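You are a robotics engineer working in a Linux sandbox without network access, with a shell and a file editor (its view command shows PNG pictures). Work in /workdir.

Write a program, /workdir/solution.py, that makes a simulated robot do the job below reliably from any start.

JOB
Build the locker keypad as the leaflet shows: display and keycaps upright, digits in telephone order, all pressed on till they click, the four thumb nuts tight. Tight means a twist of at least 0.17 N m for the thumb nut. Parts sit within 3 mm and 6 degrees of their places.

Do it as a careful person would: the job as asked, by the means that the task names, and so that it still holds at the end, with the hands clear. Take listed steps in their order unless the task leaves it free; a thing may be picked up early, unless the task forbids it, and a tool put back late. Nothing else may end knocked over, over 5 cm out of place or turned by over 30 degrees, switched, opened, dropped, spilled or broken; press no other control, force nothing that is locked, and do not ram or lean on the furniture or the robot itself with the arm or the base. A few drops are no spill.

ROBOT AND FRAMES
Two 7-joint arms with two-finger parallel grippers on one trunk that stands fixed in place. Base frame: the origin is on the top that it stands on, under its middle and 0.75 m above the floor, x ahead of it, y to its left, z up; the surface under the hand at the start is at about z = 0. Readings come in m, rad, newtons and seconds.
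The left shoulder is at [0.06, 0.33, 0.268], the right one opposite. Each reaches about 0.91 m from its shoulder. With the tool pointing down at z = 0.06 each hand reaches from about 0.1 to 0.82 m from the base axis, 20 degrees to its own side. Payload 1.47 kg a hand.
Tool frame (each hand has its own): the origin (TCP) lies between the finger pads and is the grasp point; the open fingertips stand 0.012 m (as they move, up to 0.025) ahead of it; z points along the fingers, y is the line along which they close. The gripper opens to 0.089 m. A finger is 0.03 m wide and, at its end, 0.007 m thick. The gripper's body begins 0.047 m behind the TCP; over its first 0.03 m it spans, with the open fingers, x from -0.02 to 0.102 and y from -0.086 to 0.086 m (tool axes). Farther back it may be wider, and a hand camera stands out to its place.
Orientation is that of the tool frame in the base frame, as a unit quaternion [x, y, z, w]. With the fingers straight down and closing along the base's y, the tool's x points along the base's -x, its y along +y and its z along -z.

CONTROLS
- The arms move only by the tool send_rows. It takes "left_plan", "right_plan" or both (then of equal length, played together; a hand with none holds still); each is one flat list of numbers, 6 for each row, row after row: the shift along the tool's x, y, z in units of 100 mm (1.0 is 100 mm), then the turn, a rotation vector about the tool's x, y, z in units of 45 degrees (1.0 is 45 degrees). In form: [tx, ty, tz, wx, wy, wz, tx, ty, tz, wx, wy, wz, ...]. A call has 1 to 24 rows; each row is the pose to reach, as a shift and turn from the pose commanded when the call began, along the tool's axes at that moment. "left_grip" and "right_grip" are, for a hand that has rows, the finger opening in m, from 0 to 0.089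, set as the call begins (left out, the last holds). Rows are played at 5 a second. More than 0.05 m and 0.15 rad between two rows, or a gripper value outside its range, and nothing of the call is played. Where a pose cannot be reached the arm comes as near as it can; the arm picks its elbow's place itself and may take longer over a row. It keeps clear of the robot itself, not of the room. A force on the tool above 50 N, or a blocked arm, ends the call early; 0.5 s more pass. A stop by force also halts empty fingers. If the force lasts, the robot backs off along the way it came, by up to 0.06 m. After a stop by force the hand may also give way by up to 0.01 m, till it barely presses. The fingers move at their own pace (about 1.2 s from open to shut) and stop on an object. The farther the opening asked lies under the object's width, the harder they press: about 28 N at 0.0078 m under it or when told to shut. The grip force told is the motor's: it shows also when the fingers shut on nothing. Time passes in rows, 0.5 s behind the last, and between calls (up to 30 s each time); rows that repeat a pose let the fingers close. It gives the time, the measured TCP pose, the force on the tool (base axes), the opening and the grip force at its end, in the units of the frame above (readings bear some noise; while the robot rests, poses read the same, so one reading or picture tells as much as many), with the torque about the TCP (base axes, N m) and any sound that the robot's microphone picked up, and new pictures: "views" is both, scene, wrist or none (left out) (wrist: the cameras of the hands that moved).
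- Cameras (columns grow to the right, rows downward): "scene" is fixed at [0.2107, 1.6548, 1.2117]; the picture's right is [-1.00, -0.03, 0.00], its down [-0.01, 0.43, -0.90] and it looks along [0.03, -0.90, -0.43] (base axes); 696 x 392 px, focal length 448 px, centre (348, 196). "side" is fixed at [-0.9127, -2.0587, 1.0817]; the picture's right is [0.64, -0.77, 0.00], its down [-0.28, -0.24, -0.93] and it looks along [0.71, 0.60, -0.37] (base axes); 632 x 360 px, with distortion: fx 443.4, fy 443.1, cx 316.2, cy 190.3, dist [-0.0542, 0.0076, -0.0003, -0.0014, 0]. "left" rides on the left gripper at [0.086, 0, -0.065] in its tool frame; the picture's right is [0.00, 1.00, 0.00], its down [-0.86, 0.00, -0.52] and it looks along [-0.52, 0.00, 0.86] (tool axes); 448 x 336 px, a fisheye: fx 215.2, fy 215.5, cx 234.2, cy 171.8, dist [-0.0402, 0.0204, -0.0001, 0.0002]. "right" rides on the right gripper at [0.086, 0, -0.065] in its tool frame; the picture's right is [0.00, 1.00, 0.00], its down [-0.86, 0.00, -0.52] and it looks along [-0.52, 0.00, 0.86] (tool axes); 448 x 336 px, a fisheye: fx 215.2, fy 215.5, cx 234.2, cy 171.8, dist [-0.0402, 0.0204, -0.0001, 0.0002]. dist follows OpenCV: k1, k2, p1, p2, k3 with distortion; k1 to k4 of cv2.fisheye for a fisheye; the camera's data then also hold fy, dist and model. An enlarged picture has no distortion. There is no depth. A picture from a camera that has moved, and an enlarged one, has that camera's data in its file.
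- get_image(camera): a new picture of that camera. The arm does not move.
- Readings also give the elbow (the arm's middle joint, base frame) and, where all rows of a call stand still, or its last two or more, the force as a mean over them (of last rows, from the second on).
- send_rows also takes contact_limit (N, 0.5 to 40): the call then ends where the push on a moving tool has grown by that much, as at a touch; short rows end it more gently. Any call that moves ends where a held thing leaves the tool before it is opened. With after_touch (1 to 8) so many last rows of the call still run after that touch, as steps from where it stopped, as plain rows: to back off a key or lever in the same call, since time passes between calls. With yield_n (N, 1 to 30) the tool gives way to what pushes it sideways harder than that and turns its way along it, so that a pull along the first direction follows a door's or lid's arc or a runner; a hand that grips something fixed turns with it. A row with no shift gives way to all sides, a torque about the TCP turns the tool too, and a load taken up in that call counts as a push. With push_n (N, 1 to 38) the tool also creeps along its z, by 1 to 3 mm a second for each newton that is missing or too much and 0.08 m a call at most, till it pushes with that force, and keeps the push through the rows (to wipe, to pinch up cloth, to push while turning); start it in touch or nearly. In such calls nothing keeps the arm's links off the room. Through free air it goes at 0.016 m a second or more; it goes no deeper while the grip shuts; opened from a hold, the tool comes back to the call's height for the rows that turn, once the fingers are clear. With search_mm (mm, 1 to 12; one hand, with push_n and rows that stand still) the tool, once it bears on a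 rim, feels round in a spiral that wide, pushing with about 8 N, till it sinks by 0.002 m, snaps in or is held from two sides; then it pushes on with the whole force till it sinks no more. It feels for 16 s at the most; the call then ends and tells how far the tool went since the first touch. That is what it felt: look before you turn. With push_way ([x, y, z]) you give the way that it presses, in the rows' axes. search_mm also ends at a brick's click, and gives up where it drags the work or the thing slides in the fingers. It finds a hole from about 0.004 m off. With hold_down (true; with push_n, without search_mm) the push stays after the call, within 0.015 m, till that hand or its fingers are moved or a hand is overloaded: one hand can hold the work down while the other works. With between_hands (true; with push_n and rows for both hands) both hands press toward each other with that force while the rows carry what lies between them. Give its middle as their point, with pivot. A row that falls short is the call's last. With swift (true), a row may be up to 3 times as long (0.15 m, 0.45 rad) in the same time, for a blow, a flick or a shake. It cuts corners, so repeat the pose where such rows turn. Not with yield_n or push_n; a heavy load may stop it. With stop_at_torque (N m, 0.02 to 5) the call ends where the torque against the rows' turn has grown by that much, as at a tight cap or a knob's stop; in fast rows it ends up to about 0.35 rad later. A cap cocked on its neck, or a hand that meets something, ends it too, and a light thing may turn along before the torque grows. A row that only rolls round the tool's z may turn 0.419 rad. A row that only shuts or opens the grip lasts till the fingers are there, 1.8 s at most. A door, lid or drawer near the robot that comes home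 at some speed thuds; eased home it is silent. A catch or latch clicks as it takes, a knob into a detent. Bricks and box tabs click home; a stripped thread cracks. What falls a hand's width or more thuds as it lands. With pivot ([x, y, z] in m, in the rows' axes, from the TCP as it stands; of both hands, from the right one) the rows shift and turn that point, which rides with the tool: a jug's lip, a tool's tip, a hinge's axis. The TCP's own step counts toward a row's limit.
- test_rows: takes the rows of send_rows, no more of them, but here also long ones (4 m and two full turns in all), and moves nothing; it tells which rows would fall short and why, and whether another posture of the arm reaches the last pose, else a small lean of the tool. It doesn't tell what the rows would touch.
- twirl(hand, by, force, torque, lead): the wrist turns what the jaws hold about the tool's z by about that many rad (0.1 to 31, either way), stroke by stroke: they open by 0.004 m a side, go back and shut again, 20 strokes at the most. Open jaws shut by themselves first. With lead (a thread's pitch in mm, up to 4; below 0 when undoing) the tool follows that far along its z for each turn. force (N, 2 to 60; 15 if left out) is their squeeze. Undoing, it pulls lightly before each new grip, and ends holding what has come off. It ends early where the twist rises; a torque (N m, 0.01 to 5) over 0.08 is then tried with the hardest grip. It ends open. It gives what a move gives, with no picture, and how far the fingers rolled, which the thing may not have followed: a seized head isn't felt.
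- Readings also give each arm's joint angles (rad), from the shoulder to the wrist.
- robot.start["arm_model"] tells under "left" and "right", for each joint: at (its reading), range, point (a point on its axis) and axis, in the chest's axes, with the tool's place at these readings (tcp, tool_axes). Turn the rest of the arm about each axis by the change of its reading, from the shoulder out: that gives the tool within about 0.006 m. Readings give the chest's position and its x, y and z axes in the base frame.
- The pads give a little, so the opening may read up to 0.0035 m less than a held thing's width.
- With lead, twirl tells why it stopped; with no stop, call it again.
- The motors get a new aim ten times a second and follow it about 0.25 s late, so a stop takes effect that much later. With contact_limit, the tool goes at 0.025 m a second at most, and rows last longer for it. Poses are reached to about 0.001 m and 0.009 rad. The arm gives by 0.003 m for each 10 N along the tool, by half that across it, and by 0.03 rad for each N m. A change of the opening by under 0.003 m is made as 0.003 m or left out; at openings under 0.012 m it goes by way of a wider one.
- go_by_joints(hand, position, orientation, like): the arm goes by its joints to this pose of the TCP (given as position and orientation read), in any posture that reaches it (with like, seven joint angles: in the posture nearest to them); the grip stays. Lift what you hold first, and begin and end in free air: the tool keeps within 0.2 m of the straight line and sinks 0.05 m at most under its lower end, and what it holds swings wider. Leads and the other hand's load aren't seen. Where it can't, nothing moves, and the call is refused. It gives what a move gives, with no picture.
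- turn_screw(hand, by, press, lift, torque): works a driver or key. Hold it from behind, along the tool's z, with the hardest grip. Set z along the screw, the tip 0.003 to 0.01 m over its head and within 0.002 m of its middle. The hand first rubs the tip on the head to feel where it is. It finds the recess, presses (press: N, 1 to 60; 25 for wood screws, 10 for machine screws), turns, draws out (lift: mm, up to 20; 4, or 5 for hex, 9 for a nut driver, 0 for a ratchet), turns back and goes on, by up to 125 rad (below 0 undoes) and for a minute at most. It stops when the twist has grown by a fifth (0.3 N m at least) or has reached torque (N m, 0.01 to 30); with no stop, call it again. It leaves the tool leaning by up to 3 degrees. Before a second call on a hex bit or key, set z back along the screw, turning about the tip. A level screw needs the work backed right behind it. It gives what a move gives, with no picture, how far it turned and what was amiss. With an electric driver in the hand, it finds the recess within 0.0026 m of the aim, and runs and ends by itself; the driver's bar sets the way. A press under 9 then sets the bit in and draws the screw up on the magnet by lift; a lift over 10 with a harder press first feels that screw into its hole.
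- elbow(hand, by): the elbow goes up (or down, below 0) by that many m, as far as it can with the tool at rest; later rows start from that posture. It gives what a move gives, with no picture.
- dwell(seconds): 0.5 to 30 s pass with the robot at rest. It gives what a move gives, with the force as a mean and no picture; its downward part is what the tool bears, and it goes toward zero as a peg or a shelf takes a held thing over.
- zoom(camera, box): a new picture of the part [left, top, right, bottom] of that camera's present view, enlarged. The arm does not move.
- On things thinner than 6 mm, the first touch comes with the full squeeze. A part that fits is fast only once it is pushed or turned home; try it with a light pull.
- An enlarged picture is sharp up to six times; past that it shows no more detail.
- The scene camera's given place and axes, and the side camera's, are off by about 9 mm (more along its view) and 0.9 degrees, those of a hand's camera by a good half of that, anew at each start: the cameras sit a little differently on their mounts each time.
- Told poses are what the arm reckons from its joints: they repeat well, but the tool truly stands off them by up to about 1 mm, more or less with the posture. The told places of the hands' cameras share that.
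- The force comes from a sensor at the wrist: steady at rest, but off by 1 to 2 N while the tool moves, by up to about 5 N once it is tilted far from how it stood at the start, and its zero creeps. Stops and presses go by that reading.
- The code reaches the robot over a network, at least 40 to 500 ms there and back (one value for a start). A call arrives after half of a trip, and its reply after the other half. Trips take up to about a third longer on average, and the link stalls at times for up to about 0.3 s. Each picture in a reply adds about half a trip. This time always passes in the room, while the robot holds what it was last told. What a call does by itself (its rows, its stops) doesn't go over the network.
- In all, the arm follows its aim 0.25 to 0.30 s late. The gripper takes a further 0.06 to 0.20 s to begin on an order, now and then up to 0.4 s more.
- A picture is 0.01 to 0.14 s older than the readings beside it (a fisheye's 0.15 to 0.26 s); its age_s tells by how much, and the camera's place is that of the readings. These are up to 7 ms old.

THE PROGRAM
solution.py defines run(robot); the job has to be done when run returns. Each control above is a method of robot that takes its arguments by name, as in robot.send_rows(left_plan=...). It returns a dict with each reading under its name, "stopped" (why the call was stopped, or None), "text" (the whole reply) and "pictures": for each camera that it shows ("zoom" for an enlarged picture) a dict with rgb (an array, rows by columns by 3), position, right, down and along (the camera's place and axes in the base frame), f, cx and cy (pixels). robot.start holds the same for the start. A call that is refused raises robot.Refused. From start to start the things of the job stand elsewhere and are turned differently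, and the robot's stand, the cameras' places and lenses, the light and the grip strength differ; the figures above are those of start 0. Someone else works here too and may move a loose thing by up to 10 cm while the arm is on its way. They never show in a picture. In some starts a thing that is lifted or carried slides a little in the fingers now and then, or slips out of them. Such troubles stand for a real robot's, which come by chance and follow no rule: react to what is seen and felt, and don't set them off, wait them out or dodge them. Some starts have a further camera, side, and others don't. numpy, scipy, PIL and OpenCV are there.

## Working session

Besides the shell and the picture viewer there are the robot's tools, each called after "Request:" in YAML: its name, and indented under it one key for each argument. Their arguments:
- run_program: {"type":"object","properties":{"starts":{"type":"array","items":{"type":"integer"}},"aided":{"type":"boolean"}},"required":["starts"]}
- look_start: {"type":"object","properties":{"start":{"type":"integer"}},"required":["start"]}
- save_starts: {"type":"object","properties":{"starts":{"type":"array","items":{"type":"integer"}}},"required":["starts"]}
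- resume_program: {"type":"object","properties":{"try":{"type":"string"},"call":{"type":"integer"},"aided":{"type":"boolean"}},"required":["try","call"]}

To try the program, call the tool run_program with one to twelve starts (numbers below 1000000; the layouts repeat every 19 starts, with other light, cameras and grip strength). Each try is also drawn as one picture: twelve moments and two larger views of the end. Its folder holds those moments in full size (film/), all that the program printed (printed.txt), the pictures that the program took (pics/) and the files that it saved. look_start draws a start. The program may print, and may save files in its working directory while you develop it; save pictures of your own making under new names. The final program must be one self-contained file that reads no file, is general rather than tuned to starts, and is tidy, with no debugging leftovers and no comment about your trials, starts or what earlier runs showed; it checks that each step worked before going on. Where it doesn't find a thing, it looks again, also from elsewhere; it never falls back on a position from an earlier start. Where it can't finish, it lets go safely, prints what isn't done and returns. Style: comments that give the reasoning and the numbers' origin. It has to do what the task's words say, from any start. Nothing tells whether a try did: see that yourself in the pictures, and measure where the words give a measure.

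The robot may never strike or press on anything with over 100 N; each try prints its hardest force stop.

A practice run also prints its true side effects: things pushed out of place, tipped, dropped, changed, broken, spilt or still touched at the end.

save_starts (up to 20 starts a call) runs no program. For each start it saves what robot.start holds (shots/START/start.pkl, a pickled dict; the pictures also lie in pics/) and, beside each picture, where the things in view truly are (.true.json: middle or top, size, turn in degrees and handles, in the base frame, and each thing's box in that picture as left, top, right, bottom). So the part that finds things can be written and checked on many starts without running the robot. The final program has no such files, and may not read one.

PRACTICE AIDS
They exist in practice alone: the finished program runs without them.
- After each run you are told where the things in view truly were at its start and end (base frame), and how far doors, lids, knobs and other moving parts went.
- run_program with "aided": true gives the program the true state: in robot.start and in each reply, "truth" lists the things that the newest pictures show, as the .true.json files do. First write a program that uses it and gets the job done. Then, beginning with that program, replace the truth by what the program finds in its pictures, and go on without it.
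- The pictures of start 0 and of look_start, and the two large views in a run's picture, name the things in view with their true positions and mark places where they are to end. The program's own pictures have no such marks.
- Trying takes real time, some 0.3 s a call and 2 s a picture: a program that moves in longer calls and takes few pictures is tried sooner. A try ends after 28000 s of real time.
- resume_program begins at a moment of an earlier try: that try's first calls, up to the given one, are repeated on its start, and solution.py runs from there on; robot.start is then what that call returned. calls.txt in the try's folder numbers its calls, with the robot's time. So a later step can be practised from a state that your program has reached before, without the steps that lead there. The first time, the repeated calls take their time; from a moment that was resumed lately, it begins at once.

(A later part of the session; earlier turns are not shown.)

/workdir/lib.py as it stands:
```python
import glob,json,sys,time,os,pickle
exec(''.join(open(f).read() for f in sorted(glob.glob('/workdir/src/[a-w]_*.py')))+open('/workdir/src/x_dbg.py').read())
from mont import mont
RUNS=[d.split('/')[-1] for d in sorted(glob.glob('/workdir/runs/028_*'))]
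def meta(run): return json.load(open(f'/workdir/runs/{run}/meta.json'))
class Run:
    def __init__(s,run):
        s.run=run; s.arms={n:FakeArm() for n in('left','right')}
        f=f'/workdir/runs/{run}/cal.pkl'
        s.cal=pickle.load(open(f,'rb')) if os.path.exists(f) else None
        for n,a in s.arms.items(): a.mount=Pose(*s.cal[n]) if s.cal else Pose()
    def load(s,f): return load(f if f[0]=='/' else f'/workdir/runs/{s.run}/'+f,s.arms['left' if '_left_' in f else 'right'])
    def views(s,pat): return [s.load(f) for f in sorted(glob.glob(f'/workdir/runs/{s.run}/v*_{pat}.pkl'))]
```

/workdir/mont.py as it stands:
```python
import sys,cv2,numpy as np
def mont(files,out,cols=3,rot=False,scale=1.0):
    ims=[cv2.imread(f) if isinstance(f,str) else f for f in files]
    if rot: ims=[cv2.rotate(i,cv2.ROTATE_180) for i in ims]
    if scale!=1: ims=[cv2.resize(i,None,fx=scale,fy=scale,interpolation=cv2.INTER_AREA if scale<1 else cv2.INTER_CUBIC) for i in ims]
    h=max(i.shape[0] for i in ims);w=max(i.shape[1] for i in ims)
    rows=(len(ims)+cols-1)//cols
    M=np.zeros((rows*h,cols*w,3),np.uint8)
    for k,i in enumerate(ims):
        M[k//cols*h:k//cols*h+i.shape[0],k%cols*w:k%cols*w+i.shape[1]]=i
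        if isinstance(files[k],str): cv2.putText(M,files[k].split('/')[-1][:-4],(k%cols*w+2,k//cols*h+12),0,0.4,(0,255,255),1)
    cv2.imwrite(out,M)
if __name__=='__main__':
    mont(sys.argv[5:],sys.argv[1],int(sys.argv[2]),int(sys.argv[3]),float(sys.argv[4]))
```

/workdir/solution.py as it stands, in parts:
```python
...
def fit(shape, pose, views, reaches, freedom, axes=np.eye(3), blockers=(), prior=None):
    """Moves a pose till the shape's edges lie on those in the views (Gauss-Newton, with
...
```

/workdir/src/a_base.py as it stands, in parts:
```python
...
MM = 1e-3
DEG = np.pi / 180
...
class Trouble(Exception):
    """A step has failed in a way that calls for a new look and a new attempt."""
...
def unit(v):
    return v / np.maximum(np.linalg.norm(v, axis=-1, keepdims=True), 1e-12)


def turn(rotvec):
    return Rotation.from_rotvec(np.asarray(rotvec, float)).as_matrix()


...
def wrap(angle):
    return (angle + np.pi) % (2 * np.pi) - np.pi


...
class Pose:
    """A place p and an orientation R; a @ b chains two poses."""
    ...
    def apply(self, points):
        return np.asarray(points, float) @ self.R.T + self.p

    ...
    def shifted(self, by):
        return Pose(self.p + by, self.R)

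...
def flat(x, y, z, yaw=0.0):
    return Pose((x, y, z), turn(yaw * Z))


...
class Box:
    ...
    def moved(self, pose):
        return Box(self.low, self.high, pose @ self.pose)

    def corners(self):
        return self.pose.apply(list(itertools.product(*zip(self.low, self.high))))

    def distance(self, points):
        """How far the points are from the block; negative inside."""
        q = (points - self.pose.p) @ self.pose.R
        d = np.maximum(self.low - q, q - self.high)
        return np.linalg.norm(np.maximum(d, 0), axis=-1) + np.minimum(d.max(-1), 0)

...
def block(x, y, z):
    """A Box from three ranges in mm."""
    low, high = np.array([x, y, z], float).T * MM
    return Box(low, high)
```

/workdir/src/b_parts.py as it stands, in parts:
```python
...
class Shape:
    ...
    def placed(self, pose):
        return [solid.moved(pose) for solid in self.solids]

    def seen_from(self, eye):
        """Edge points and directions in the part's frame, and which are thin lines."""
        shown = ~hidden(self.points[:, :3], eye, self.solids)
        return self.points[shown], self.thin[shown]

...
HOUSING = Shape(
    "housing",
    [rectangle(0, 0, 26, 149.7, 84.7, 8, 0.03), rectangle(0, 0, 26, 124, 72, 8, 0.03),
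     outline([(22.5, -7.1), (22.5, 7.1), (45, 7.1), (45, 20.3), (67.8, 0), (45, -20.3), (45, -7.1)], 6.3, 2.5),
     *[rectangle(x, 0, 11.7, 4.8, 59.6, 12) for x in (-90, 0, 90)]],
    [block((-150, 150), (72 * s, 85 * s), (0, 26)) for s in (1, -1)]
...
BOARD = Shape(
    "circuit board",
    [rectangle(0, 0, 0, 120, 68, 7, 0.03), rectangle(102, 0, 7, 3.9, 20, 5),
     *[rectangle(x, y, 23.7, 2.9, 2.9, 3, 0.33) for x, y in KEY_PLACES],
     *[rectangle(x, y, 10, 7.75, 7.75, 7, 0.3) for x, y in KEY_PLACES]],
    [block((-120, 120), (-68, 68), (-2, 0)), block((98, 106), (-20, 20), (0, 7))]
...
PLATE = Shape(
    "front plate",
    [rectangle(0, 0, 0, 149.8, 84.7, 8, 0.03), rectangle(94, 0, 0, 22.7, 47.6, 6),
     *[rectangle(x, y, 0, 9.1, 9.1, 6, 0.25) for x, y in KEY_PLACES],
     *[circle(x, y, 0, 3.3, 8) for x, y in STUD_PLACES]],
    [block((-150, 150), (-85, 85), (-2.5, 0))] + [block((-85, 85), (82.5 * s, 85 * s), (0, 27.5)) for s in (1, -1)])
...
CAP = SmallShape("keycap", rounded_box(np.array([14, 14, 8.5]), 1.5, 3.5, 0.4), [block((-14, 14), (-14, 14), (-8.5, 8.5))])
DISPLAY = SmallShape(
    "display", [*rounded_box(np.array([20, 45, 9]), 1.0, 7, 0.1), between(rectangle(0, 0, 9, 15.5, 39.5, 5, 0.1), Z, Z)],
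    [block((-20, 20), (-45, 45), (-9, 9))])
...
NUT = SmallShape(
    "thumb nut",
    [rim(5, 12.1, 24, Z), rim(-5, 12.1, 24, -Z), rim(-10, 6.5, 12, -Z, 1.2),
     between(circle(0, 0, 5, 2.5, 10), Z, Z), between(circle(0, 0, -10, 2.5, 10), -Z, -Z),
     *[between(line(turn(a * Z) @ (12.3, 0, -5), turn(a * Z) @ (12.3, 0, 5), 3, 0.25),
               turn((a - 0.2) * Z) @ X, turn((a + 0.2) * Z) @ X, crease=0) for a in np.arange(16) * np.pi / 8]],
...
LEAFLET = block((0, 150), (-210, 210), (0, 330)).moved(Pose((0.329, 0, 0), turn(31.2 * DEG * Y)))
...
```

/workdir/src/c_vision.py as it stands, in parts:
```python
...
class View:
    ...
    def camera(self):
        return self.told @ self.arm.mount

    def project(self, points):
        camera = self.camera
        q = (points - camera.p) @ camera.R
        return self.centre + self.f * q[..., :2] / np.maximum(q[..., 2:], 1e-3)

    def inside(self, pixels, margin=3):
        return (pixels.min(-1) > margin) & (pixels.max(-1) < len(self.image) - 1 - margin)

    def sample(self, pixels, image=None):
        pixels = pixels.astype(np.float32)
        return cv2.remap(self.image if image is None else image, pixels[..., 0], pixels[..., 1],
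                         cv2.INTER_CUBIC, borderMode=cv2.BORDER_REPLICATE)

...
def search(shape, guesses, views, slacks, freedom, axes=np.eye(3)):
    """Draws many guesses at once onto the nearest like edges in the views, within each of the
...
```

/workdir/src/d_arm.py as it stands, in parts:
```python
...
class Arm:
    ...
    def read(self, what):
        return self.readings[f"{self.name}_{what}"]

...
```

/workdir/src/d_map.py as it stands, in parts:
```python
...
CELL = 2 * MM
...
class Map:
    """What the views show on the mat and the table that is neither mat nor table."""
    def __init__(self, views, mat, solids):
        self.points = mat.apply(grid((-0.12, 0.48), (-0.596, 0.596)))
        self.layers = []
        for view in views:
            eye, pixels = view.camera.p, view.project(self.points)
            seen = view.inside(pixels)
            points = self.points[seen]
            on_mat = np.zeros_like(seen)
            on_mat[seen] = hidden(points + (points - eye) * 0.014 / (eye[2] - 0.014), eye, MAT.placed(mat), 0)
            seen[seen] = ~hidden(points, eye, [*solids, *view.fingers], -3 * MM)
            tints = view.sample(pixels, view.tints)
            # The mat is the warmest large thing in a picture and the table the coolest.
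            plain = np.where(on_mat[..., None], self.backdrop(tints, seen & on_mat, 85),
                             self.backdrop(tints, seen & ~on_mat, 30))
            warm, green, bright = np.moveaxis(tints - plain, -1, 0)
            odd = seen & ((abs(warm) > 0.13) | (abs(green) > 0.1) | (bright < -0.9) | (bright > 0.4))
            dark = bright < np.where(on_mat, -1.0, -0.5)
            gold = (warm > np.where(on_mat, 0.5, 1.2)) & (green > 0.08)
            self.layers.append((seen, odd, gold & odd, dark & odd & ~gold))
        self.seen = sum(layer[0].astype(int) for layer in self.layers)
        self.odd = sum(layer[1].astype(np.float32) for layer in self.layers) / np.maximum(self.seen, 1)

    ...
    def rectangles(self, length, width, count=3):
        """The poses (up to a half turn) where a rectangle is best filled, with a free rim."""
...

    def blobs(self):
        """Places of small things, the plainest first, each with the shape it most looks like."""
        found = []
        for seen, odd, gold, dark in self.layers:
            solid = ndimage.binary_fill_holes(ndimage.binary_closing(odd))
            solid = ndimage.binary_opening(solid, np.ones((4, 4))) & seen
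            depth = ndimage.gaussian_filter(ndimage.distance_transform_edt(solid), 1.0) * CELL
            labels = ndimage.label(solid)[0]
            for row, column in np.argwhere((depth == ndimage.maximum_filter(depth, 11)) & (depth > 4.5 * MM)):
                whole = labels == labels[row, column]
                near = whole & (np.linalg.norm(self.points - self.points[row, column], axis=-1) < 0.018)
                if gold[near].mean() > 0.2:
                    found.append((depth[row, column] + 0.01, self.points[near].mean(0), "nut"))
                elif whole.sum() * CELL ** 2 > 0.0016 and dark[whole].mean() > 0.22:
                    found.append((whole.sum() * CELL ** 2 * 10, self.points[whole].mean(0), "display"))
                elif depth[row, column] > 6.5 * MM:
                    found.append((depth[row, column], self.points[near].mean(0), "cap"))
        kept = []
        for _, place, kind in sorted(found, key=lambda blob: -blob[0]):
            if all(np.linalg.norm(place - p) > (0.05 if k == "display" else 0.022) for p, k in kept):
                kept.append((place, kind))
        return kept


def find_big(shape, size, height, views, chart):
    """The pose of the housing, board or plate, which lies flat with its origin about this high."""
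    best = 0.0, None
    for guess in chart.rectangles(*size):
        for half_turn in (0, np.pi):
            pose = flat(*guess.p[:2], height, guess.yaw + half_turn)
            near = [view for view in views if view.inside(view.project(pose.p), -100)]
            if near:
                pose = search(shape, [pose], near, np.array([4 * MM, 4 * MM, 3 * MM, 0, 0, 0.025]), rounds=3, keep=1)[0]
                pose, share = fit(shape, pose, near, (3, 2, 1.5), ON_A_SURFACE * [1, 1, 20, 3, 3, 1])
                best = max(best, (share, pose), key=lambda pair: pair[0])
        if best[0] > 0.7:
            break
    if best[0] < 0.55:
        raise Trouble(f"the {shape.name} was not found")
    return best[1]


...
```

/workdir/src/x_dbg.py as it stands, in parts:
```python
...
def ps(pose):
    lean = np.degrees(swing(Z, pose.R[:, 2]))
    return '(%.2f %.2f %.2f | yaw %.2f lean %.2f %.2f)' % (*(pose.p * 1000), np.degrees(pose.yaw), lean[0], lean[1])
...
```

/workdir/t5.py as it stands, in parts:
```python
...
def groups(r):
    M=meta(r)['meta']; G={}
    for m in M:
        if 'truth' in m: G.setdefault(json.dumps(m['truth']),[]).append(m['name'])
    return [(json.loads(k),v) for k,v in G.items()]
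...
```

```bash
cd /workdir && python3 - <<'E'
s=open('src/d_map.py').read()
a=s.index('def find_big')
s=s[:a]+'''def scattered(pose, spread, count):
    """Guesses round a pose, spread (m, rad) along and about the base's axes."""
    steps = np.random.default_rng(0).normal(size=(count, 6)) * spread
    return [pose] + [Pose(pose.p + step[:3], turn(step[3:]) @ pose.R) for step in steps[1:]]


def find_big(shape, size, height, views, chart):
    """The pose of the housing, board or plate, which lies flat with its origin about this high."""
    best = 0.0, None
    for guess in chart.rectangles(*size):
        near = [view for view in views if view.inside(view.project(guess.p), -100)]
        for half_turn in (0, np.pi) if near else ():
            guesses = scattered(flat(*guess.p[:2], height, guess.yaw + half_turn), ON_A_SURFACE * [1, 1, 1, 0, 0, 0.4], 24)
            pose, m = search(shape, guesses, near, np.array([4, 2, 1]) * MM, ON_A_SURFACE * [1, 1, 1, 0.1, 0.1, 1])
            pose, share = fit(shape, pose, near, (3, 2, 1.5), ON_A_SURFACE * [1, 1, 20, 3, 3, 1])
            print('      ', shape.name, ps(pose), round(m, 2), round(share, 2))
            best = max(best, (share, pose), key=lambda pair: pair[0])
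        if best[0] > 0.7:
            break
    if best[0] < 0.55:
        raise Trouble(f"the {shape.name} was not found")
    return best[1]


def calibrate(arm, shape, pose, height, views, others):
    """Finds how the camera truly sits on the hand from views of one part with the hand turned
    several ways: a shift of the camera makes the part seem to wander as the hand turns."""
    rows, places = [], []
    for view in views:
        guesses = scattered(pose, np.array([8 * MM, 8 * MM, 3 * MM, 0, 0, 0.01]), 60)
        seen = search(shape, guesses, [view], np.array([4, 2, 1]) * MM, ANYHOW * [1, 1, 1, 0.01, 0.01, 0.2])[0]
        seen, share = fit(shape, seen, [view], (4, 2, 1.5), ANYHOW * [2, 2, 2, 0.1, 0.1, 0.2])
        if share > 0.55:
            rows.append(np.c_[np.eye(3)[:, :2], -view.camera.R])
            places.append(seen.p - height * Z)
    if len(rows) < 3:
        raise Trouble(f"the {arm.name} camera saw too little of the {shape.name}")
    x, y, *shift = np.linalg.lstsq(np.vstack(rows), np.concatenate(places), rcond=None)[0]
    arm.mount = arm.mount @ Pose(shift)
    return fit(shape, flat(x, y, height, pose.yaw), views + others, (6, 4, 3, 2, 1.5),
               ON_A_SURFACE * [1, 1, 0.1, 0.1, 0.1, 1], calibrate=arm)
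'''
open('src/d_map.py','w').write(s)
E
python3 t3.py | grep -v "display'"; ls runs/017_start7/pics | tail -5; ls runs/017_start7 | head -40 | tr '\n' ' '
```

```text
       front plate (370.27 214.96 22.55 | yaw 0.01 lean 0.05 0.13) 0.82 0.93
       front plate (362.26 214.84 22.06 | yaw -179.99 lean -0.02 0.11) 0.53 0.61
       circuit board (360.49 -208.97 14.57 | yaw -0.07 lean 0.19 -0.00) 0.69 0.87
       circuit board (352.49 -208.94 15.07 | yaw 179.92 lean 0.22 -0.00) 0.52 0.7
       housing (359.49 210.42 9.52 | yaw -0.07 lean -0.02 0.04) 0.23 0.35
       housing (359.49 210.49 9.53 | yaw 179.89 lean 0.00 0.02) 0.25 0.38
       housing (339.46 -8.68 12.29 | yaw 172.36 lean -0.15 0.05) 0.84 0.9
       housing (339.35 -8.71 12.36 | yaw -7.62 lean -0.16 0.02) 0.63 0.65
028_start19 ['(370.27 214.96 22.55 | yaw 0.01 lean 0.05 0.13)', '(360.49 -208.97 14.57 | yaw -0.07 lean 0.19 -0.00)', '(339.46 -8.68 12.29 | yaw 172.36 lean -0.15 0.05)']
       front plate (369.95 315.24 22.43 | yaw 0.55 lean -0.13 0.01) 0.8 0.88
       front plate (361.98 315.30 23.08 | yaw -179.45 lean -0.08 0.04) 0.49 0.54
       circuit board (360.37 -110.10 13.36 | yaw 0.34 lean -0.13 0.05) 0.61 0.74
       circuit board (352.23 -110.16 12.56 | yaw -179.71 lean -0.17 0.13) 0.47 0.58
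       housing (363.86 309.74 14.72 | yaw 0.02 lean -0.03 -0.00) 0.24 0.37
       housing (363.87 309.76 14.71 | yaw -179.96 lean -0.02 0.00) 0.24 0.35
       housing (362.27 81.67 11.76 | yaw -0.14 lean 0.10 0.04) 0.66 0.7
       housing (362.26 81.72 11.83 | yaw 179.88 lean 0.11 0.00) 0.56 0.6
       housing (272.45 81.88 12.06 | yaw -0.14 lean 0.06 -0.10) 0.29 0.37
       housing (272.46 81.89 12.07 | yaw 179.85 lean 0.06 -0.10) 0.3 0.38
028_start21 ['(369.95 315.24 22.43 | yaw 0.55 lean -0.13 0.01)', '(360.37 -110.10 13.36 | yaw 0.34 lean -0.13 0.05)', '(362.27 81.67 11.76 | yaw -0.14 lean 0.10 0.04)']
       front plate (370.21 314.47 22.22 | yaw 0.28 lean 0.10 0.03) 0.75 0.97
       front plate (362.21 314.40 21.36 | yaw -179.71 lean 0.06 -0.03) 0.43 0.64
       circuit board (360.64 -109.79 13.69 | yaw -0.16 lean 0.21 -0.06) 0.63 0.83
       circuit board (352.54 -109.92 13.11 | yaw 179.91 lean 0.20 0.04) 0.48 0.62
       housing (375.29 316.98 11.60 | yaw 0.03 lean 0.01 -0.01) 0.21 0.32
       housing (359.39 317.12 9.16 | yaw -179.68 lean -0.02 -0.04) 0.22 0.34
       housing (362.04 79.44 11.42 | yaw 0.30 lean -0.18 0.15) 0.77 0.75
       housing (362.00 79.37 11.25 | yaw -179.70 lean -0.18 0.16) 0.69 0.68
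028_start24 ['(370.21 314.47 22.22 | yaw 0.28 lean 0.10 0.03)', '(360.64 -109.79 13.69 | yaw -0.16 lean 0.21 -0.06)', '(362.04 79.44 11.42 | yaw 0.30 lean -0.18 0.15)']
       front plate (370.36 314.50 22.30 | yaw 0.06 lean 0.09 -0.01) 0.87 1.0
       front plate (362.36 314.48 21.56 | yaw -179.94 lean 0.05 0.00) 0.54 0.74
       circuit board (360.61 -108.88 14.87 | yaw -0.10 lean 0.16 0.03) 0.67 0.89
       circuit board (352.60 -108.85 15.58 | yaw 179.92 lean 0.28 0.02) 0.51 0.74
       housing (359.29 314.55 9.57 | yaw -0.27 lean 0.03 -0.06) 0.23 0.39
       housing (359.31 314.56 9.59 | yaw 179.73 lean 0.03 -0.05) 0.23 0.42
       housing (362.65 79.76 11.95 | yaw 0.08 lean -0.18 -0.14) 0.82 0.87
       housing (362.74 79.78 11.89 | yaw -179.93 lean -0.15 -0.05) 0.71 0.8
028_start28 ['(370.36 314.50 22.30 | yaw 0.06 lean 0.09 -0.01)', '(360.61 -108.88 14.87 | yaw -0.10 lean 0.16 0.03)', '(362.65 79.76 11.95 | yaw 0.08 lean -0.18 -0.14)']
       front plate (370.48 314.65 22.47 | yaw 0.21 lean -0.04 0.05) 0.91 1.0
       front plate (362.52 314.63 22.57 | yaw -179.76 lean -0.03 0.03) 0.5 0.64
       circuit board (360.37 -109.19 14.55 | yaw -0.22 lean 0.14 0.05) 0.66 0.87
       circuit board (352.37 -109.09 15.25 | yaw 179.81 lean 0.19 0.08) 0.5 0.69
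       housing (377.91 313.01 18.24 | yaw 0.05 lean 0.02 0.04) 0.21 0.39
       housing (359.54 314.94 8.91 | yaw 179.33 lean 0.03 -0.02) 0.23 0.29
       housing (362.38 79.91 12.78 | yaw 0.11 lean -0.14 0.18) 0.8 0.83
       housing (362.37 79.87 12.59 | yaw -179.88 lean -0.13 0.18) 0.68 0.69
028_start30 ['(370.48 314.65 22.47 | yaw 0.21 lean -0.04 0.05)', '(360.37 -109.19 14.55 | yaw -0.22 lean 0.14 0.05)', '(362.38 79.91 12.78 | yaw 0.11 lean -0.14 0.18)']
       front plate (370.31 415.36 21.00 | yaw 0.32 lean 0.07 -0.14) 0.77 0.84
       front plate (362.18 415.51 18.56 | yaw -179.85 lean 0.01 -0.05) 0.52 0.64
       circuit board (358.65 -9.60 15.14 | yaw -0.04 lean 0.17 0.09) 0.65 0.88
       circuit board (351.25 -9.59 15.44 | yaw -179.99 lean 0.20 -0.09) 0.52 0.65
       housing (375.47 414.84 11.84 | yaw 0.20 lean 0.04 0.01) 0.18 0.37
       housing (359.55 414.57 8.95 | yaw -179.63 lean -0.02 -0.00) 0.21 0.36
       housing (362.81 179.79 12.42 | yaw 0.18 lean -0.15 0.02) 0.78 0.87
       housing (362.90 179.77 12.63 | yaw -179.83 lean -0.14 0.02) 0.65 0.73
028_start31 ['(370.31 415.36 21.00 | yaw 0.32 lean 0.07 -0.14)', '(358.65 -9.60 15.14 | yaw -0.04 lean 0.17 0.09)', '(362.81 179.79 12.42 | yaw 0.18 lean -0.15 0.02)']
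       front plate (369.34 214.85 22.46 | yaw 0.22 lean -0.01 0.03) 0.76 0.94
       front plate (361.35 214.65 21.86 | yaw -179.80 lean -0.05 0.00) 0.46 0.74
       circuit board (360.34 -209.44 15.13 | yaw 0.10 lean 0.22 0.11) 0.62 0.79
       circuit board (352.26 -209.38 15.56 | yaw -179.85 lean 0.15 0.05) 0.47 0.65
       housing (376.64 215.20 18.47 | yaw 0.19 lean 0.04 0.05) 0.27 0.52
       housing (362.02 215.27 18.74 | yaw -179.77 lean 0.02 -0.04) 0.25 0.54
       housing (361.47 -20.22 12.14 | yaw 0.37 lean -0.13 0.03) 0.78 0.82
       housing (361.57 -20.21 12.15 | yaw -179.63 lean -0.12 0.04) 0.67 0.71
028_start33 ['(369.34 214.85 22.46 | yaw 0.22 lean -0.01 0.03)', '(360.34 -209.44 15.13 | yaw 0.10 lean 0.22 0.11)', '(361.47 -20.22 12.14 | yaw 0.37 lean -0.13 0.03)']
       front plate (335.49 -71.15 25.76 | yaw -0.25 lean -0.03 -0.02) 0.21 0.29
       front plate (354.32 -67.49 21.12 | yaw 179.79 lean 0.02 -0.03) 0.21 0.28
       front plate (370.39 165.50 22.53 | yaw -0.05 lean 0.00 0.01) 0.78 0.98
       front plate (362.39 165.69 23.06 | yaw 179.98 lean 0.01 0.03) 0.47 0.58
       circuit board (359.49 -259.44 14.20 | yaw -0.18 lean -0.09 0.07) 0.64 0.79
       circuit board (351.45 -259.32 14.69 | yaw 179.75 lean -0.07 0.00) 0.49 0.63
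       housing (362.68 -69.58 12.25 | yaw 0.05 lean 0.03 -0.04) 0.72 0.74
       housing (361.38 -69.67 11.40 | yaw -179.98 lean 0.03 0.18) 0.5 0.55
028_start34 ['(370.39 165.50 22.53 | yaw -0.05 lean 0.00 0.01)', '(359.49 -259.44 14.20 | yaw -0.18 lean -0.09 0.07)', '(362.68 -69.58 12.25 | yaw 0.05 lean 0.03 -0.04)']
       front plate (370.25 414.78 22.90 | yaw 0.07 lean -0.02 0.03) 0.88 0.95
       front plate (362.25 414.84 23.48 | yaw -179.92 lean -0.04 0.02) 0.52 0.61
       circuit board (358.50 -9.80 14.48 | yaw -0.01 lean 0.00 0.13) 0.67 0.83
       circuit board (351.88 -9.87 14.04 | yaw 179.97 lean 0.03 -0.07) 0.52 0.64
       housing (359.61 417.40 9.30 | yaw 0.03 lean 0.02 -0.03) 0.2 0.33
       housing (359.63 417.40 9.34 | yaw -179.99 lean 0.02 -0.03) 0.2 0.31
       housing (362.08 180.01 11.92 | yaw 0.05 lean 0.02 -0.09) 0.8 0.87
       housing (362.18 180.04 12.00 | yaw -179.95 lean 0.05 0.00) 0.67 0.75
028_start35 ['(370.25 414.78 22.90 | yaw 0.07 lean -0.02 0.03)', '(358.50 -9.80 14.48 | yaw -0.01 lean 0.00 0.13)', '(362.08 180.01 11.92 | yaw 0.05 lean 0.02 -0.09)']
       front plate (369.94 314.85 22.27 | yaw -0.06 lean 0.12 -0.00) 0.82 0.99
       front plate (361.93 314.84 21.52 | yaw 179.92 lean 0.08 0.02) 0.5 0.68
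       circuit board (360.86 -109.18 14.46 | yaw -0.10 lean 0.26 0.05) 0.66 0.74
       circuit board (352.82 -109.09 14.88 | yaw 179.88 lean 0.22 0.03) 0.51 0.66
       housing (366.60 310.66 6.38 | yaw -0.09 lean -0.02 -0.01) 0.25 0.44
       housing (366.76 310.78 5.93 | yaw 179.94 lean -0.03 0.00) 0.24 0.43
       housing (361.96 79.91 11.98 | yaw -0.08 lean -0.30 0.01) 0.81 0.82
       housing (362.02 79.96 11.95 | yaw 179.93 lean -0.25 0.03) 0.7 0.74
028_start36 ['(369.94 314.85 22.27 | yaw -0.06 lean 0.12 -0.00)', '(360.86 -109.18 14.46 | yaw -0.10 lean 0.26 0.05)', '(361.96 79.91 11.98 | yaw -0.08 lean -0.30 0.01)']
201_zoom.png
209_zoom.json
209_zoom.png
218_zoom.json
218_zoom.png
calls.txt film film.png o001_after.jpg pics printed.txt solution.py v001_after.pkl 
```

```bash
cd /workdir && python3 - <<'E'
s=open('src/d_map.py').read()
s=s.replace('''            pose, m = search(shape, guesses, near, np.array([4, 2, 1]) * MM, ON_A_SURFACE * [1, 1, 1, 0.1, 0.1, 1])
            pose, share = fit(shape, pose, near, (3, 2, 1.5), ON_A_SURFACE * [1, 1, 20, 3, 3, 1])
            print('      ', shape.name, ps(pose), round(m, 2), round(share, 2))
            best = max(best, (share, pose), key=lambda pair: pair[0])
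        if best[0] > 0.7:
            break
    if best[0] < 0.55:
        raise Trouble(f"the {shape.name} was not found")
    return best[1]
''','''            found = search(shape, guesses, near, (4 * MM, 2 * MM, MM), ON_A_SURFACE * [1, 1, 1, 0.1, 0.1, 1])
            best = max(best, found, key=lambda pair: pair[1])
        if best[1] > 0.45:
            return fit(shape, best[0], near, (3, 2, 1.5), ON_A_SURFACE * [1, 1, 20, 3, 3, 1])[0]
    raise Trouble(f"the {shape.name} was not found")


@functools.cache
def ways_to_lie(shape):
    """Poses over the origin in which a small part may lie: flat, leaning on the mat's edge,
    on its side or upside down, on the table or on the mat."""
    period, tilts = {CAP: (90, (32, 90)), DISPLAY: (180, ()), NUT: (15, (40, 90, 140, 180))}[shape]
    turns = [turn(yaw * DEG * Z) for yaw in np.arange(0, period, period / 12)]
    for tilt, toward in itertools.product(tilts, range(0, 360, 40)):
        turns += [turn(toward * DEG * Z) @ turn(tilt * DEG * Y) @ turn(yaw * DEG * Z)
                  for yaw in range(0, period if tilt < 90 else 1, 30)]
    return [Pose((0, 0, floor + shape.depth(R)), R) for R in turns for floor in (0, 0.012)]


def find_small(shape, place, views):
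    """The pose of a small part that lies about this place, and the share of its edges that were met."""
    ways = ways_to_lie(shape) * (1 + 200 // len(ways_to_lie(shape)))
    shifts = np.random.default_rng(0).normal(size=(len(ways), 3)) * [4 * MM, 4 * MM, MM] + place * [1, 1, 0]
    pose, share = search(shape, [way.shifted(shift) for way, shift in zip(ways, shifts)], views,
                         np.array([5, 3, 2, 1, 0.5]) * MM, 2 * ANYHOW)
    return fit(shape, pose, views, (3, 2), ANYHOW * 0.5)[0], share
''').replace('''    best = 0.0, None
''','''    best = None, 0.0
''')
a=s.index('    def blobs'); b=s.index('def scattered')
s=s[:a]+'''    def blobs(self):
        """Places of small things with the shapes that they may have, the largest first."""
        found = []
        for seen, odd, gold in self.layers:
            solid = ndimage.binary_fill_holes(ndimage.binary_closing(odd))
            solid = ndimage.binary_opening(solid, np.ones((4, 4))) & seen
            depth = ndimage.gaussian_filter(ndimage.distance_transform_edt(solid), 1.0) * CELL
            labels = ndimage.label(solid)[0]
            for row, column in np.argwhere((depth == ndimage.maximum_filter(depth, 11)) & (depth > 5.5 * MM)):
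                whole = labels == labels[row, column]
                near = whole & (np.linalg.norm(self.points - self.points[row, column], axis=-1) < 0.018)
                shapes = [NUT] if gold[near].mean() > 0.2 else [CAP, NUT]
                found.append((depth[row, column], self.points[near].mean(0), shapes))
                if whole.sum() * CELL ** 2 > 0.002:  # the display covers 0.0036 m2, a cap a third of that
                    found.append((1 + whole.sum(), self.points[whole].mean(0), [DISPLAY]))
        return [blob[1:] for blob in sorted(found, key=lambda blob: -blob[0])]


'''+s[b:]
s=s.replace('''            dark = bright < np.where(on_mat, -1.0, -0.5)
''','').replace('(seen, odd, gold & odd, dark & odd & ~gold)','(seen, odd, gold & odd)')
open('src/d_map.py','w').write(s)
s=open('src/b_parts.py').read()
s=s.replace('''    def seen_from(self, eye):
        """Edge points and directions in''','''    def depth(self, R):
        """How far the part reaches down below its origin when turned like this."""
        return -min((solid.corners() @ R[2]).min() for solid in self.solids)

    def seen_from(self, eye):
        """Edge points and directions in''')
open('src/b_parts.py','w').write(s)
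E
cat > t3.py <<'E'
from lib import *
COLS=[block((-10,130),(s*260,s*400),(0,300)) for s in(1,-1)]+[block((-20,130),(-70,70),(0,100))]
for r in RUNS:
    D=Run(r); t0=time.process_time()
    V=D.views('survey')
    mat=Pose(*D.cal['mat'])
    M=Map(V,mat,[LEAFLET.moved(mat)]+COLS)
    big={shape:find_big(shape,size,z,V,M) for shape,z,size in((PLATE,0.0225,(0.3,0.17)),(BOARD,0.014,(0.24,0.136)),(HOUSING,0.012,(0.3,0.17)))}
    solids=[s for sh,p in big.items() for s in sh.placed(p)]
    M=Map(V,mat,[LEAFLET.moved(mat)]+COLS+solids)
    T=[t for t in meta(r)['truth'] if max(t['size'])<0.1]
    parts=[]; out=[]
    for place,shapes in M.blobs():
        if any(s.distance(place)<6*MM for sh,p in parts for s in sh.placed(p)): continue
        near=[v for v in V if v.inside(v.project(place),15)]
        res=[(*find_small(sh,place,near),sh) for sh in shapes]
        p,m,sh=max(res,key=lambda x:x[1])
        t=min(T,key=lambda t:np.linalg.norm(p.p-t['centre'])); e=np.linalg.norm(p.p-t['centre'])*1000
        out.append('%s%d %s '%(sh.name[0],len(near),'/'.join('%.2f'%x[1] for x in res))+('%s e%.0f t%.0f/%d'%(t['name'][:3],e,p.tilt/DEG,t['tilt']) if e<20 else '?'))
        if m>0.3 or sh is not DISPLAY: parts.append((sh,p))
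    print(r[-2:],len(parts),round(time.process_time()-t0,1),' | '.join(out))
E
python3 t3.py
```

```text
19 20 19.4 d1 0.87 dis e4 t3/0 | k2 0.70/0.40 ? | k1 0.83/0.44 two e3 t24/27 | k2 0.79/0.37 ? | k2 0.71/0.45 fou e2 t37/33 | k2 0.72/0.47 ? | k2 0.71/0.44 eig e2 t7/0 | k1 0.80/0.33 thr e9 t7/0 | k1 0.76/0.41 ? | k1 0.84/0.58 sev e14 t49/0 | k1 0.80/0.39 ? | k1 0.80/0.46 six e6 t9/0 | k2 0.81/0.46 one e13 t12/0 | k2 0.80/0.44 one e13 t12/0 | t2 0.67 thu e0 t7/0 | t2 0.61 thu e5 t21/180 | t2 0.61 thu e5 t22/180 | t1 0.83 thu e6 t9/0 | t1 0.82 thu e10 t2/0 | t1 0.84 thu e9 t1/0
21 19 19.8 d1 0.86 dis e9 t12/13 | k2 0.49/0.30 two e2 t15/0 | k1 0.79/0.53 fou e19 t48/0 | k2 0.64/0.28 sev e10 t8/0 | k2 0.64/0.37 sev e10 t8/0 | k1 0.77/0.48 ? | k1 0.71/0.37 six e4 t37/33 | k1 0.80/0.40 ? | k2 0.62/0.31 thr e2 t10/0 | k1 0.73/0.39 fiv e11 t15/0 | k2 0.67/0.39 ? | k2 0.58/0.38 ? | k1 0.81/0.42 eig e18 t50/0 | k1 0.76/0.59 one e1 t3/0 | k2 0.58/0.35 ? | t2 0.72 thu e4 t3/0 | t2 0.72 thu e6 t12/0 | t1 0.78 thu e10 t15/0 | t1 0.61 ?
24 17 18.7 d2 0.71 dis e1 t2/0 | k2 0.56/0.30 sev e3 t42/0 | k2 0.58/0.34 six e5 t13/0 | k1 0.75/0.37 ? | k1 0.76/0.43 ? | k1 0.80/0.35 thr e15 t45/0 | k1 0.70/0.46 ? | k1 0.78/0.36 fiv e17 t99/0 | k1 0.76/0.44 ? | k2 0.63/0.42 eig e1 t7/0 | k2 0.63/0.35 fou e2 t9/0 | k1 0.82/0.57 one e3 t4/0 | k4 0.66/0.38 ? | t2 0.61 thu e1 t10/0 | t1 0.75 thu e7 t25/0 | t1 0.46/0.79 ? | t1 0.45 ?
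28 18 17.4 d1 0.80 dis e1 t4/0 | k1 0.75/0.57 one e3 t26/32 | k2 0.76/0.40 six e5 t5/0 | k1 0.79/0.47 ? | k2 0.79/0.35 ? | k1 0.80/0.45 fou e20 t43/27 | k2 0.56/0.31 sev e2 t17/0 | k1 0.82/0.37 two e7 t6/0 | k2 0.65/0.37 ? | k1 0.84/0.45 eig e11 t19/0 | k2 0.68/0.35 thr e1 t6/0 | k1 0.75/0.60 fiv e10 t50/0 | k1 0.79/0.52 ? | t1 0.78 thu e8 t22/0 | t1 0.81 thu e10 t20/0 | t1 0.86 thu e2 t10/0 | t1 0.74 thu e10 t24/0 | t1 0.44 thu e18 t55/54
30 17 17.6 d1 0.81 dis e5 t3/0 | k2 0.78/0.34 two e2 t17/20 | k2 0.68/0.31 ? | k1 0.68/0.60 ? | k1 0.81/0.41 ? | k2 0.63/0.32 thr e8 t19/0 | k1 0.81/0.44 fiv e6 t48/0 | k1 0.79/0.37 fou e3 t19/0 | k1 0.86/0.43 one e8 t46/0 | k2 0.67/0.42 ? | k1 0.76/0.44 six e3 t12/0 | k1 0.80/0.63 nin e7 t36/0 | k1 0.81/0.40 sev e8 t3/0 | t2 0.68 thu e1 t7/0 | t1 0.80 thu e13 t8/0 | t1 0.70 ? | t2 0.67 thu e2 t11/0
31 17 18.0 d1 0.86 dis e2 t11/11 | k2 0.78/0.35 ? | k3 0.61/0.35 six e4 t1/0 | k1 0.77/0.40 two e8 t38/32 | k1 0.86/0.32 fiv e9 t18/0 | k1 0.74/0.47 ? | k1 0.80/0.67 ? | k2 0.63/0.44 one e3 t8/0 | k2 0.72/0.32 thr e2 t5/0 | k2 0.70/0.43 eig e2 t5/0 | k2 0.73/0.44 ? | k2 0.70/0.33 sev e2 t9/0 | k1 0.82/0.47 fou e4 t7/0 | t2 0.67 thu e4 t9/0 | t1 0.79 thu e12 t21/0 | t1 0.80 thu e11 t20/0 | t1 0.86 thu e4 t6/0
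33 17 17.9 d4 0.62 dis e2 t11/15 | k1 0.76/0.40 ? | k2 0.63/0.41 one e1 t9/0 | k2 0.76/0.62 ? | k2 0.57/0.36 six e1 t6/0 | k1 0.62/0.41 ? | k2 0.68/0.34 ? | k1 0.82/0.36 thr e18 t46/0 | k2 0.70/0.37 sev e3 t44/0 | k4 0.65/0.44 fiv e2 t14/0 | k1 0.77/0.40 eig e3 t48/0 | k1 0.73/0.46 fou e13 t86/90 | k1 0.77/0.36 two e15 t105/0 | t1 0.77 thu e6 t16/0 | t1 0.69 thu e11 t28/0 | t1 0.73 thu e7 t11/0 | t1 0.82 thu e7 t3/0
34 18 18.2 d1 0.73 dis e4 t1/0 | k2 0.60/0.32 fiv e2 t11/0 | k1 0.84/0.44 eig e16 t43/0 | k1 0.84/0.40 ? | k1 0.79/0.34 fou e17 t45/0 | k1 0.75/0.55 sev e15 t35/37 | k2 0.68/0.40 six e4 t44/0 | k4 0.63/0.40 ? | k1 0.75/0.42 ? | k2 0.62/0.44 two e3 t12/0 | k1 0.83/0.42 one e16 t47/0 | k1 0.77/0.54 thr e7 t3/0 | k2 0.59/0.44 ? | t1 0.76 thu e17 t21/0 | t1 0.66 ? | t1 0.79 thu e2 t9/0 | t1 0.68 ? | k1 0.78/0.40 ?
35 17 19.5 d1 0.69 dis e5 t6/0 | k2 0.73/0.37 ? | k2 0.69/0.32 six e2 t37/33 | k1 0.79/0.43 fou e19 t44/0 | k1 0.75/0.43 ? | k2 0.59/0.36 eig e2 t11/0 | k4 0.64/0.40 ? | k1 0.85/0.47 thr e16 t46/0 | k1 0.83/0.39 fiv e5 t3/0 | k2 0.68/0.30 two e3 t54/0 | k1 0.78/0.40 one e2 t9/0 | k1 0.74/0.54 ? | k1 0.89/0.43 sev e6 t4/0 | t1 0.81 thu e5 t22/0 | t1 0.77 thu e5 t15/0 | t2 0.63 thu e2 t17/0 | t1 0.78 thu e12 t19/180
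36 19 18.6 d1 0.71 dis e1 t10/12 | k2 0.68/0.32 six e4 t25/25 | k2 0.64/0.34 ? | k2 0.65/0.34 ? | k1 0.79/0.38 ? | k1 0.86/0.38 ? | k2 0.60/0.31 fiv e1 t2/0 | k2 0.72/0.39 ? | k1 0.77/0.38 one e9 t46/0 | k2 0.79/0.44 ? | k1 0.74/0.41 eig e5 t12/0 | k2 0.93/0.34 thr e9 t2/0 | k2 0.93/0.34 thr e9 t1/0 | k2 0.80/0.54 ? | k1 0.78/0.61 sev e2 t6/0 | t2 0.72 thu e2 t7/0 | t1 0.79 thu e9 t10/0 | t1 0.78 thu e17 t3/0 | t1 0.36/0.83 ?
```

View /workdir/v/m.png

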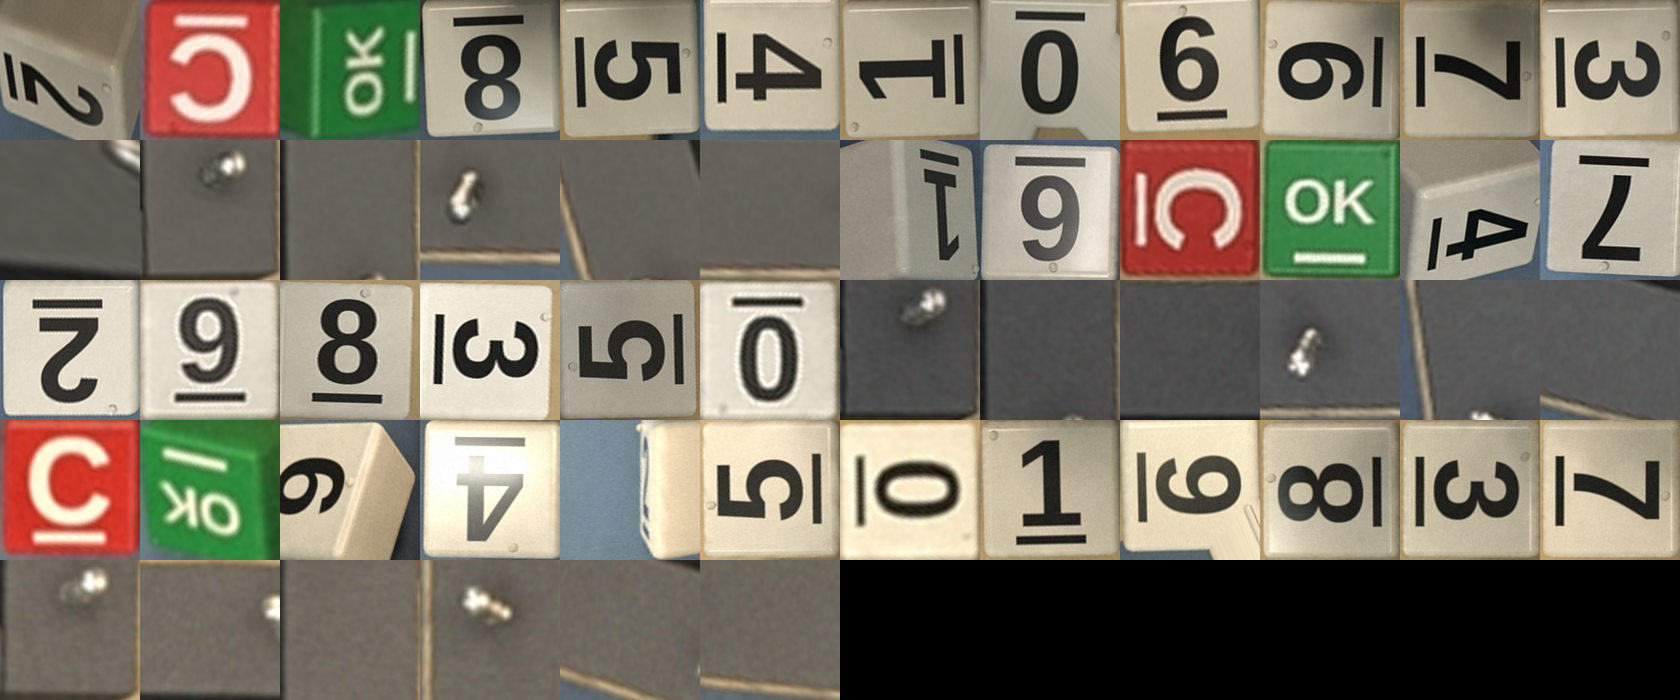

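```bash
cd /workdir && cat > src/c_prints.py <<'E'


# ---------------------------------------------------------------- reading the prints
# The middle lines of the printed strokes, in mm to the right and up from the face's middle.

def arc(x, y, half_width, half_height, start=0, end=360):
    return [(x + half_width * np.cos(a), y + half_height * np.sin(a)) for a in np.linspace(start, end, 16) * DEG]


SIX = [arc(0.2, -0.8, 4.1, 4.4), [(-4, -0.8), *arc(0.4, 2.5, 4.5, 6.8, 180, 48)]]
STROKES = {
    "1": [[(-4, 6.2), (0.3, 9), (0.3, -5)], [(-4.2, -5.2), (5, -5.2)]],
    "2": [[*arc(0, 5.6, 4, 3.7, 165, -40), (-3, -2.4), (-4.2, -5), (4.6, -5)]],
    "3": [arc(0, 5.7, 3.9, 3.6, 160, -105), arc(0, -1.5, 4.4, 3.8, 105, -165)],
    "4": [[(2.7, -5), (2.7, 9), (2, 9), (-5, -1.6), (5.4, -1.6)]],
    "5": [[(3.9, 9), (-3.3, 9), (-3.8, 2.2), *arc(0, -0.9, 4.4, 4.4, 130, -155)]],
    "6": SIX,
    "7": [[(-4.4, 9), (4.3, 9), (0.4, 2), (-1.3, -5)]],
    "8": [arc(0, 5.8, 3.8, 3.6), arc(0, -1.5, 4.3, 3.8)],
    "9": [[(-x, 4 - y) for x, y in stroke] for stroke in SIX],
    "0": [arc(0, 2, 4.2, 7.3)],
    "C": [arc(0.4, 2, 6.4, 7.2, 32, 328)],
    "K": [arc(-4.7, 1.7, 3.3, 3.8), [(2.3, 5.5), (2.3, -2.1)], [(7.5, 5.5), (3.5, 1.7), (7.8, -2.1)]]}
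PIXEL = 0.5  # mm of a face to a pixel of its picture


def drawn(half_width, half_height, strokes):
    """A small picture of (points, width) strokes, light on dark."""
    fine = np.zeros((round(20 * half_height), round(20 * half_width)), np.uint8)
    for points, width in strokes:
        cv2.polylines(fine, [np.int32(10 * (np.array(points) * [1, -1] + [half_width, half_height]))], False, 255, round(10 * width))
    return cv2.resize(fine, None, fx=0.1 / PIXEL, fy=0.1 / PIXEL, interpolation=cv2.INTER_AREA).astype(np.float32)


# Every key is underlined. The digits are dark on white, C and OK white on colour. The display
# shows a line of text above six dashes.
PRINTS = {
    CAP: {key: (1 if key in "CK" else -1) * drawn(10, 12, [*((stroke, 1.9 if key == "K" else 3) for stroke in strokes),
                                                           ([(-6.2, -9.5), (6.2, -9.5)], 1.8)])
          for key, strokes in STROKES.items()},
    DISPLAY: {"display": -drawn(37, 13, [*(([(-31, y), (31, y)], 0.6) for y in np.arange(0, 9.1, 1.5)),
                                         *(([(x - 3.3, -8.6), (x + 3.3, -8.6)], 1.3) for x in np.arange(-27.5, 28, 11))])}}


def likeness(shape, pose, view):
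    """How well each print correlates with the part's face in this view, give or take 1.5 mm."""
    rows, columns = np.add(next(iter(PRINTS[shape].values())).shape, 6)
    x, y = np.meshgrid(*[(n / 2 - 0.5 - np.arange(n)) * PIXEL * MM for n in (rows, columns)], indexing="ij")
    pixels = view.project(pose.apply(np.dstack([x, y, np.full_like(x, shape.solids[0].high[2])])))
    face = view.sample(pixels, view.tints)[..., 2]
    return np.array([cv2.matchTemplate(face, picture, cv2.TM_CCOEFF_NORMED).max() for picture in PRINTS[shape].values()])


def read_print(shape, pose, views):
    """Tries every way round that a cap's or the display's box can be. Gives the pose that has the
    print upright, the print's name and its correlation, which is low if no print is seen."""
    best = pose, None, 0.0
    for yaw, over in itertools.product(range(0, 360, 90 if shape is CAP else 180), (0, np.pi)):
        turned = pose @ Pose(R=turn(yaw * DEG * Z) @ turn(over * X))
        # A face counts the less the more it is seen edge on, and not at all within 15 degrees of that.
        weights = [max(unit(view.camera.p - pose.p) @ turned.R[:, 2] - 0.25, 0) for view in views]
        if any(weights):
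            merit = np.average([likeness(shape, turned, view) for view in views], 0, weights)
            if merit.max() > best[2]:
                best = turned, list(PRINTS[shape])[merit.argmax()], merit.max()
    return best
E
mv src/c_prints.py src/c_wprints.py
cat > t10.py <<'E'
from t5 import *
from lib import find_small
L={'one':'1','two':'2','three':'3','four':'4','five':'5','six':'6','seven':'7','eight':'8','nine':'9','zero':'0','display':'display'}
avg={}
for r in RUNS:
    D=Run(r); out=[]
    for t,names in groups(r):
        if 'nut' in t['name']: continue
        vs=[D.load(n) for n in names]; shape=CAP if 'keycap' in t['name'] else DISPLAY
        p,m=find_small(shape,np.array(t['centre']),vs)
        p,lab,c=read_print(shape,p,vs)
        want=L[t['name'].split()[0]]
        if lab:
            al=np.sort(np.mean([likeness(shape,p,v) for v in vs],0))
            other=likeness(shape,p@flat(0,0,0,np.pi),vs[0]).max() if shape is DISPLAY else al[-2]
        out.append('%s%s %.2f/%.2f y%+.0f'%(want[0],'' if lab==want else '!=%s'%lab,c,other,wrap(p.yaw-(t['yaw']+90)*DEG)/DEG))
        if lab==want and c>0.4:
            for v in vs:
                hx,hy=(14,14) if shape is CAP else (20,45)
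                x,y=np.meshgrid(np.arange(hx-.05,-hx,-.1),np.arange(hy-.05,-hy,-.1),indexing='ij')
                f=v.sample(v.project(p.apply(np.dstack([x,y,np.full_like(x,shape.solids[0].high[2]*1000)])*MM))).mean(2)
                avg.setdefault(lab,[]).append(f/np.median(f))
    print(r[-2:],' | '.join(out))
ims=[]
for k in sorted(avg):
    im=cv2.cvtColor((np.median(avg[k],0)*200).clip(0,255).astype(np.uint8),cv2.COLOR_GRAY2BGR)
    T=abs(PRINTS[CAP if k!='display' else DISPLAY][k]); T=cv2.resize(T,None,fx=5,fy=5,interpolation=cv2.INTER_CUBIC)
    cs=cv2.findContours((T>127).astype(np.uint8),cv2.RETR_LIST,cv2.CHAIN_APPROX_NONE)[0]
    cv2.drawContours(im,cs,-1,(0,0,255),1,offset=((im.shape[1]-T.shape[1])//2,(im.shape[0]-T.shape[0])//2))
    ims.append(im)
mont(ims[:-1],'v/m1.png',5); a=cv2.imread('v/m1.png'); b=np.zeros((400,a.shape[1],3),np.uint8); b[:,:900]=ims[-1]; cv2.imwrite('v/m.png',np.vstack([a,b]))
E
python3 t10.py
```

```text
19 d 0.44/0.02 y-0 | 4 0.85/0.57 y-1 | 8 0.91/0.83 y-0 | 5 0.91/0.80 y+0 | 1 0.88/0.61 y+0 | 3 0.91/0.82 y-0 | 6 0.89/0.81 y+0 | 7 0.86/0.57 y-1 | 2 0.93/0.72 y-0
21 d 0.47/0.05 y+1 | 7 0.86/0.63 y+2 | 2 0.92/0.71 y+1 | 3 0.89/0.80 y+1 | 1 0.90/0.63 y+0 | 8 0.89/0.81 y+1 | 5 0.92/0.80 y+1 | 6 0.86/0.80 y+3 | 4 0.73/0.50 y-1
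24 d 0.40/0.02 y-0 | 6 0.92/0.86 y-1 | 7 0.91/0.66 y-0 | 4 0.86/0.54 y-0 | 8 0.90/0.82 y+0 | 5 0.91/0.80 y-0 | 1 0.91/0.63 y-0 | 3 0.91/0.82 y+0 | 2 0.93/0.71 y-0
28 d 0.46/0.03 y+0 | 6 0.92/0.86 y-0 | 7 0.92/0.64 y-0 | 3 0.92/0.83 y+0 | 5 0.88/0.79 y+0 | 8 0.92/0.84 y-0 | 1 0.91/0.64 y+0 | 4 0.85/0.55 y+2 | 2 0.93/0.72 y-0
30 d 0.15/-0.04 y+0 | 2 0.89/0.68 y-2 | 4 0.90/0.57 y-0 | 3 0.87/0.77 y-1 | 9 0.89/0.79 y+0 | 1 0.79/0.56 y+0 | 7 0.87/0.63 y+0 | 6 0.90/0.83 y-0 | 5 0.78/0.69 y-1 | 8 0.82/0.78 y-0
31 d 0.42/0.07 y-0 | 6 0.91/0.86 y-0 | 2 0.92/0.69 y+1 | 7 0.84/0.60 y-0 | 4 0.85/0.54 y-0 | 1 0.88/0.60 y-0 | 8 0.92/0.84 y+0 | 5 0.91/0.80 y-0
33 d 0.47/0.04 y+0 | 6 0.89/0.83 y-0 | 5 0.91/0.80 y-0 | 7 0.90/0.65 y+0 | 1 0.85/0.60 y-0 | 8 0.82/0.74 y+1 | 3 0.88/0.79 y-0 | 2 0.88/0.68 y+1 | 4 0.34/0.22 y-88
34 d 0.37/0.07 y-0 | 7 0.69/0.36 y-0 | 5 0.88/0.77 y-0 | 2 0.76/0.60 y-3 | 6 0.90/0.84 y-1 | 1 0.87/0.61 y-1 | 8 0.86/0.79 y-1 | 3 0.89/0.80 y-0 | 4 0.89/0.55 y-1
35 d 0.39/-0.02 y+0 | 6 0.91/0.84 y+0 | 2 0.92/0.70 y-0 | 4 0.89/0.56 y+0 | 7 0.76/0.56 y+0 | 1 0.81/0.58 y-0 | 8 0.82/0.73 y-1 | 5 0.79/0.71 y-0 | 3 0.81/0.73 y-0
36 d 0.39/-0.04 y-0 | 6 0.90/0.83 y+1 | 4 0.84/0.53 y+1 | 5 0.82/0.72 y+1 | 7 0.90/0.65 y+0 | 2 0.87/0.48 y-0 | 3 0.81/0.74 y+0 | 1 0.86/0.60 y-1 | 8 0.83/0.75 y+0
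```

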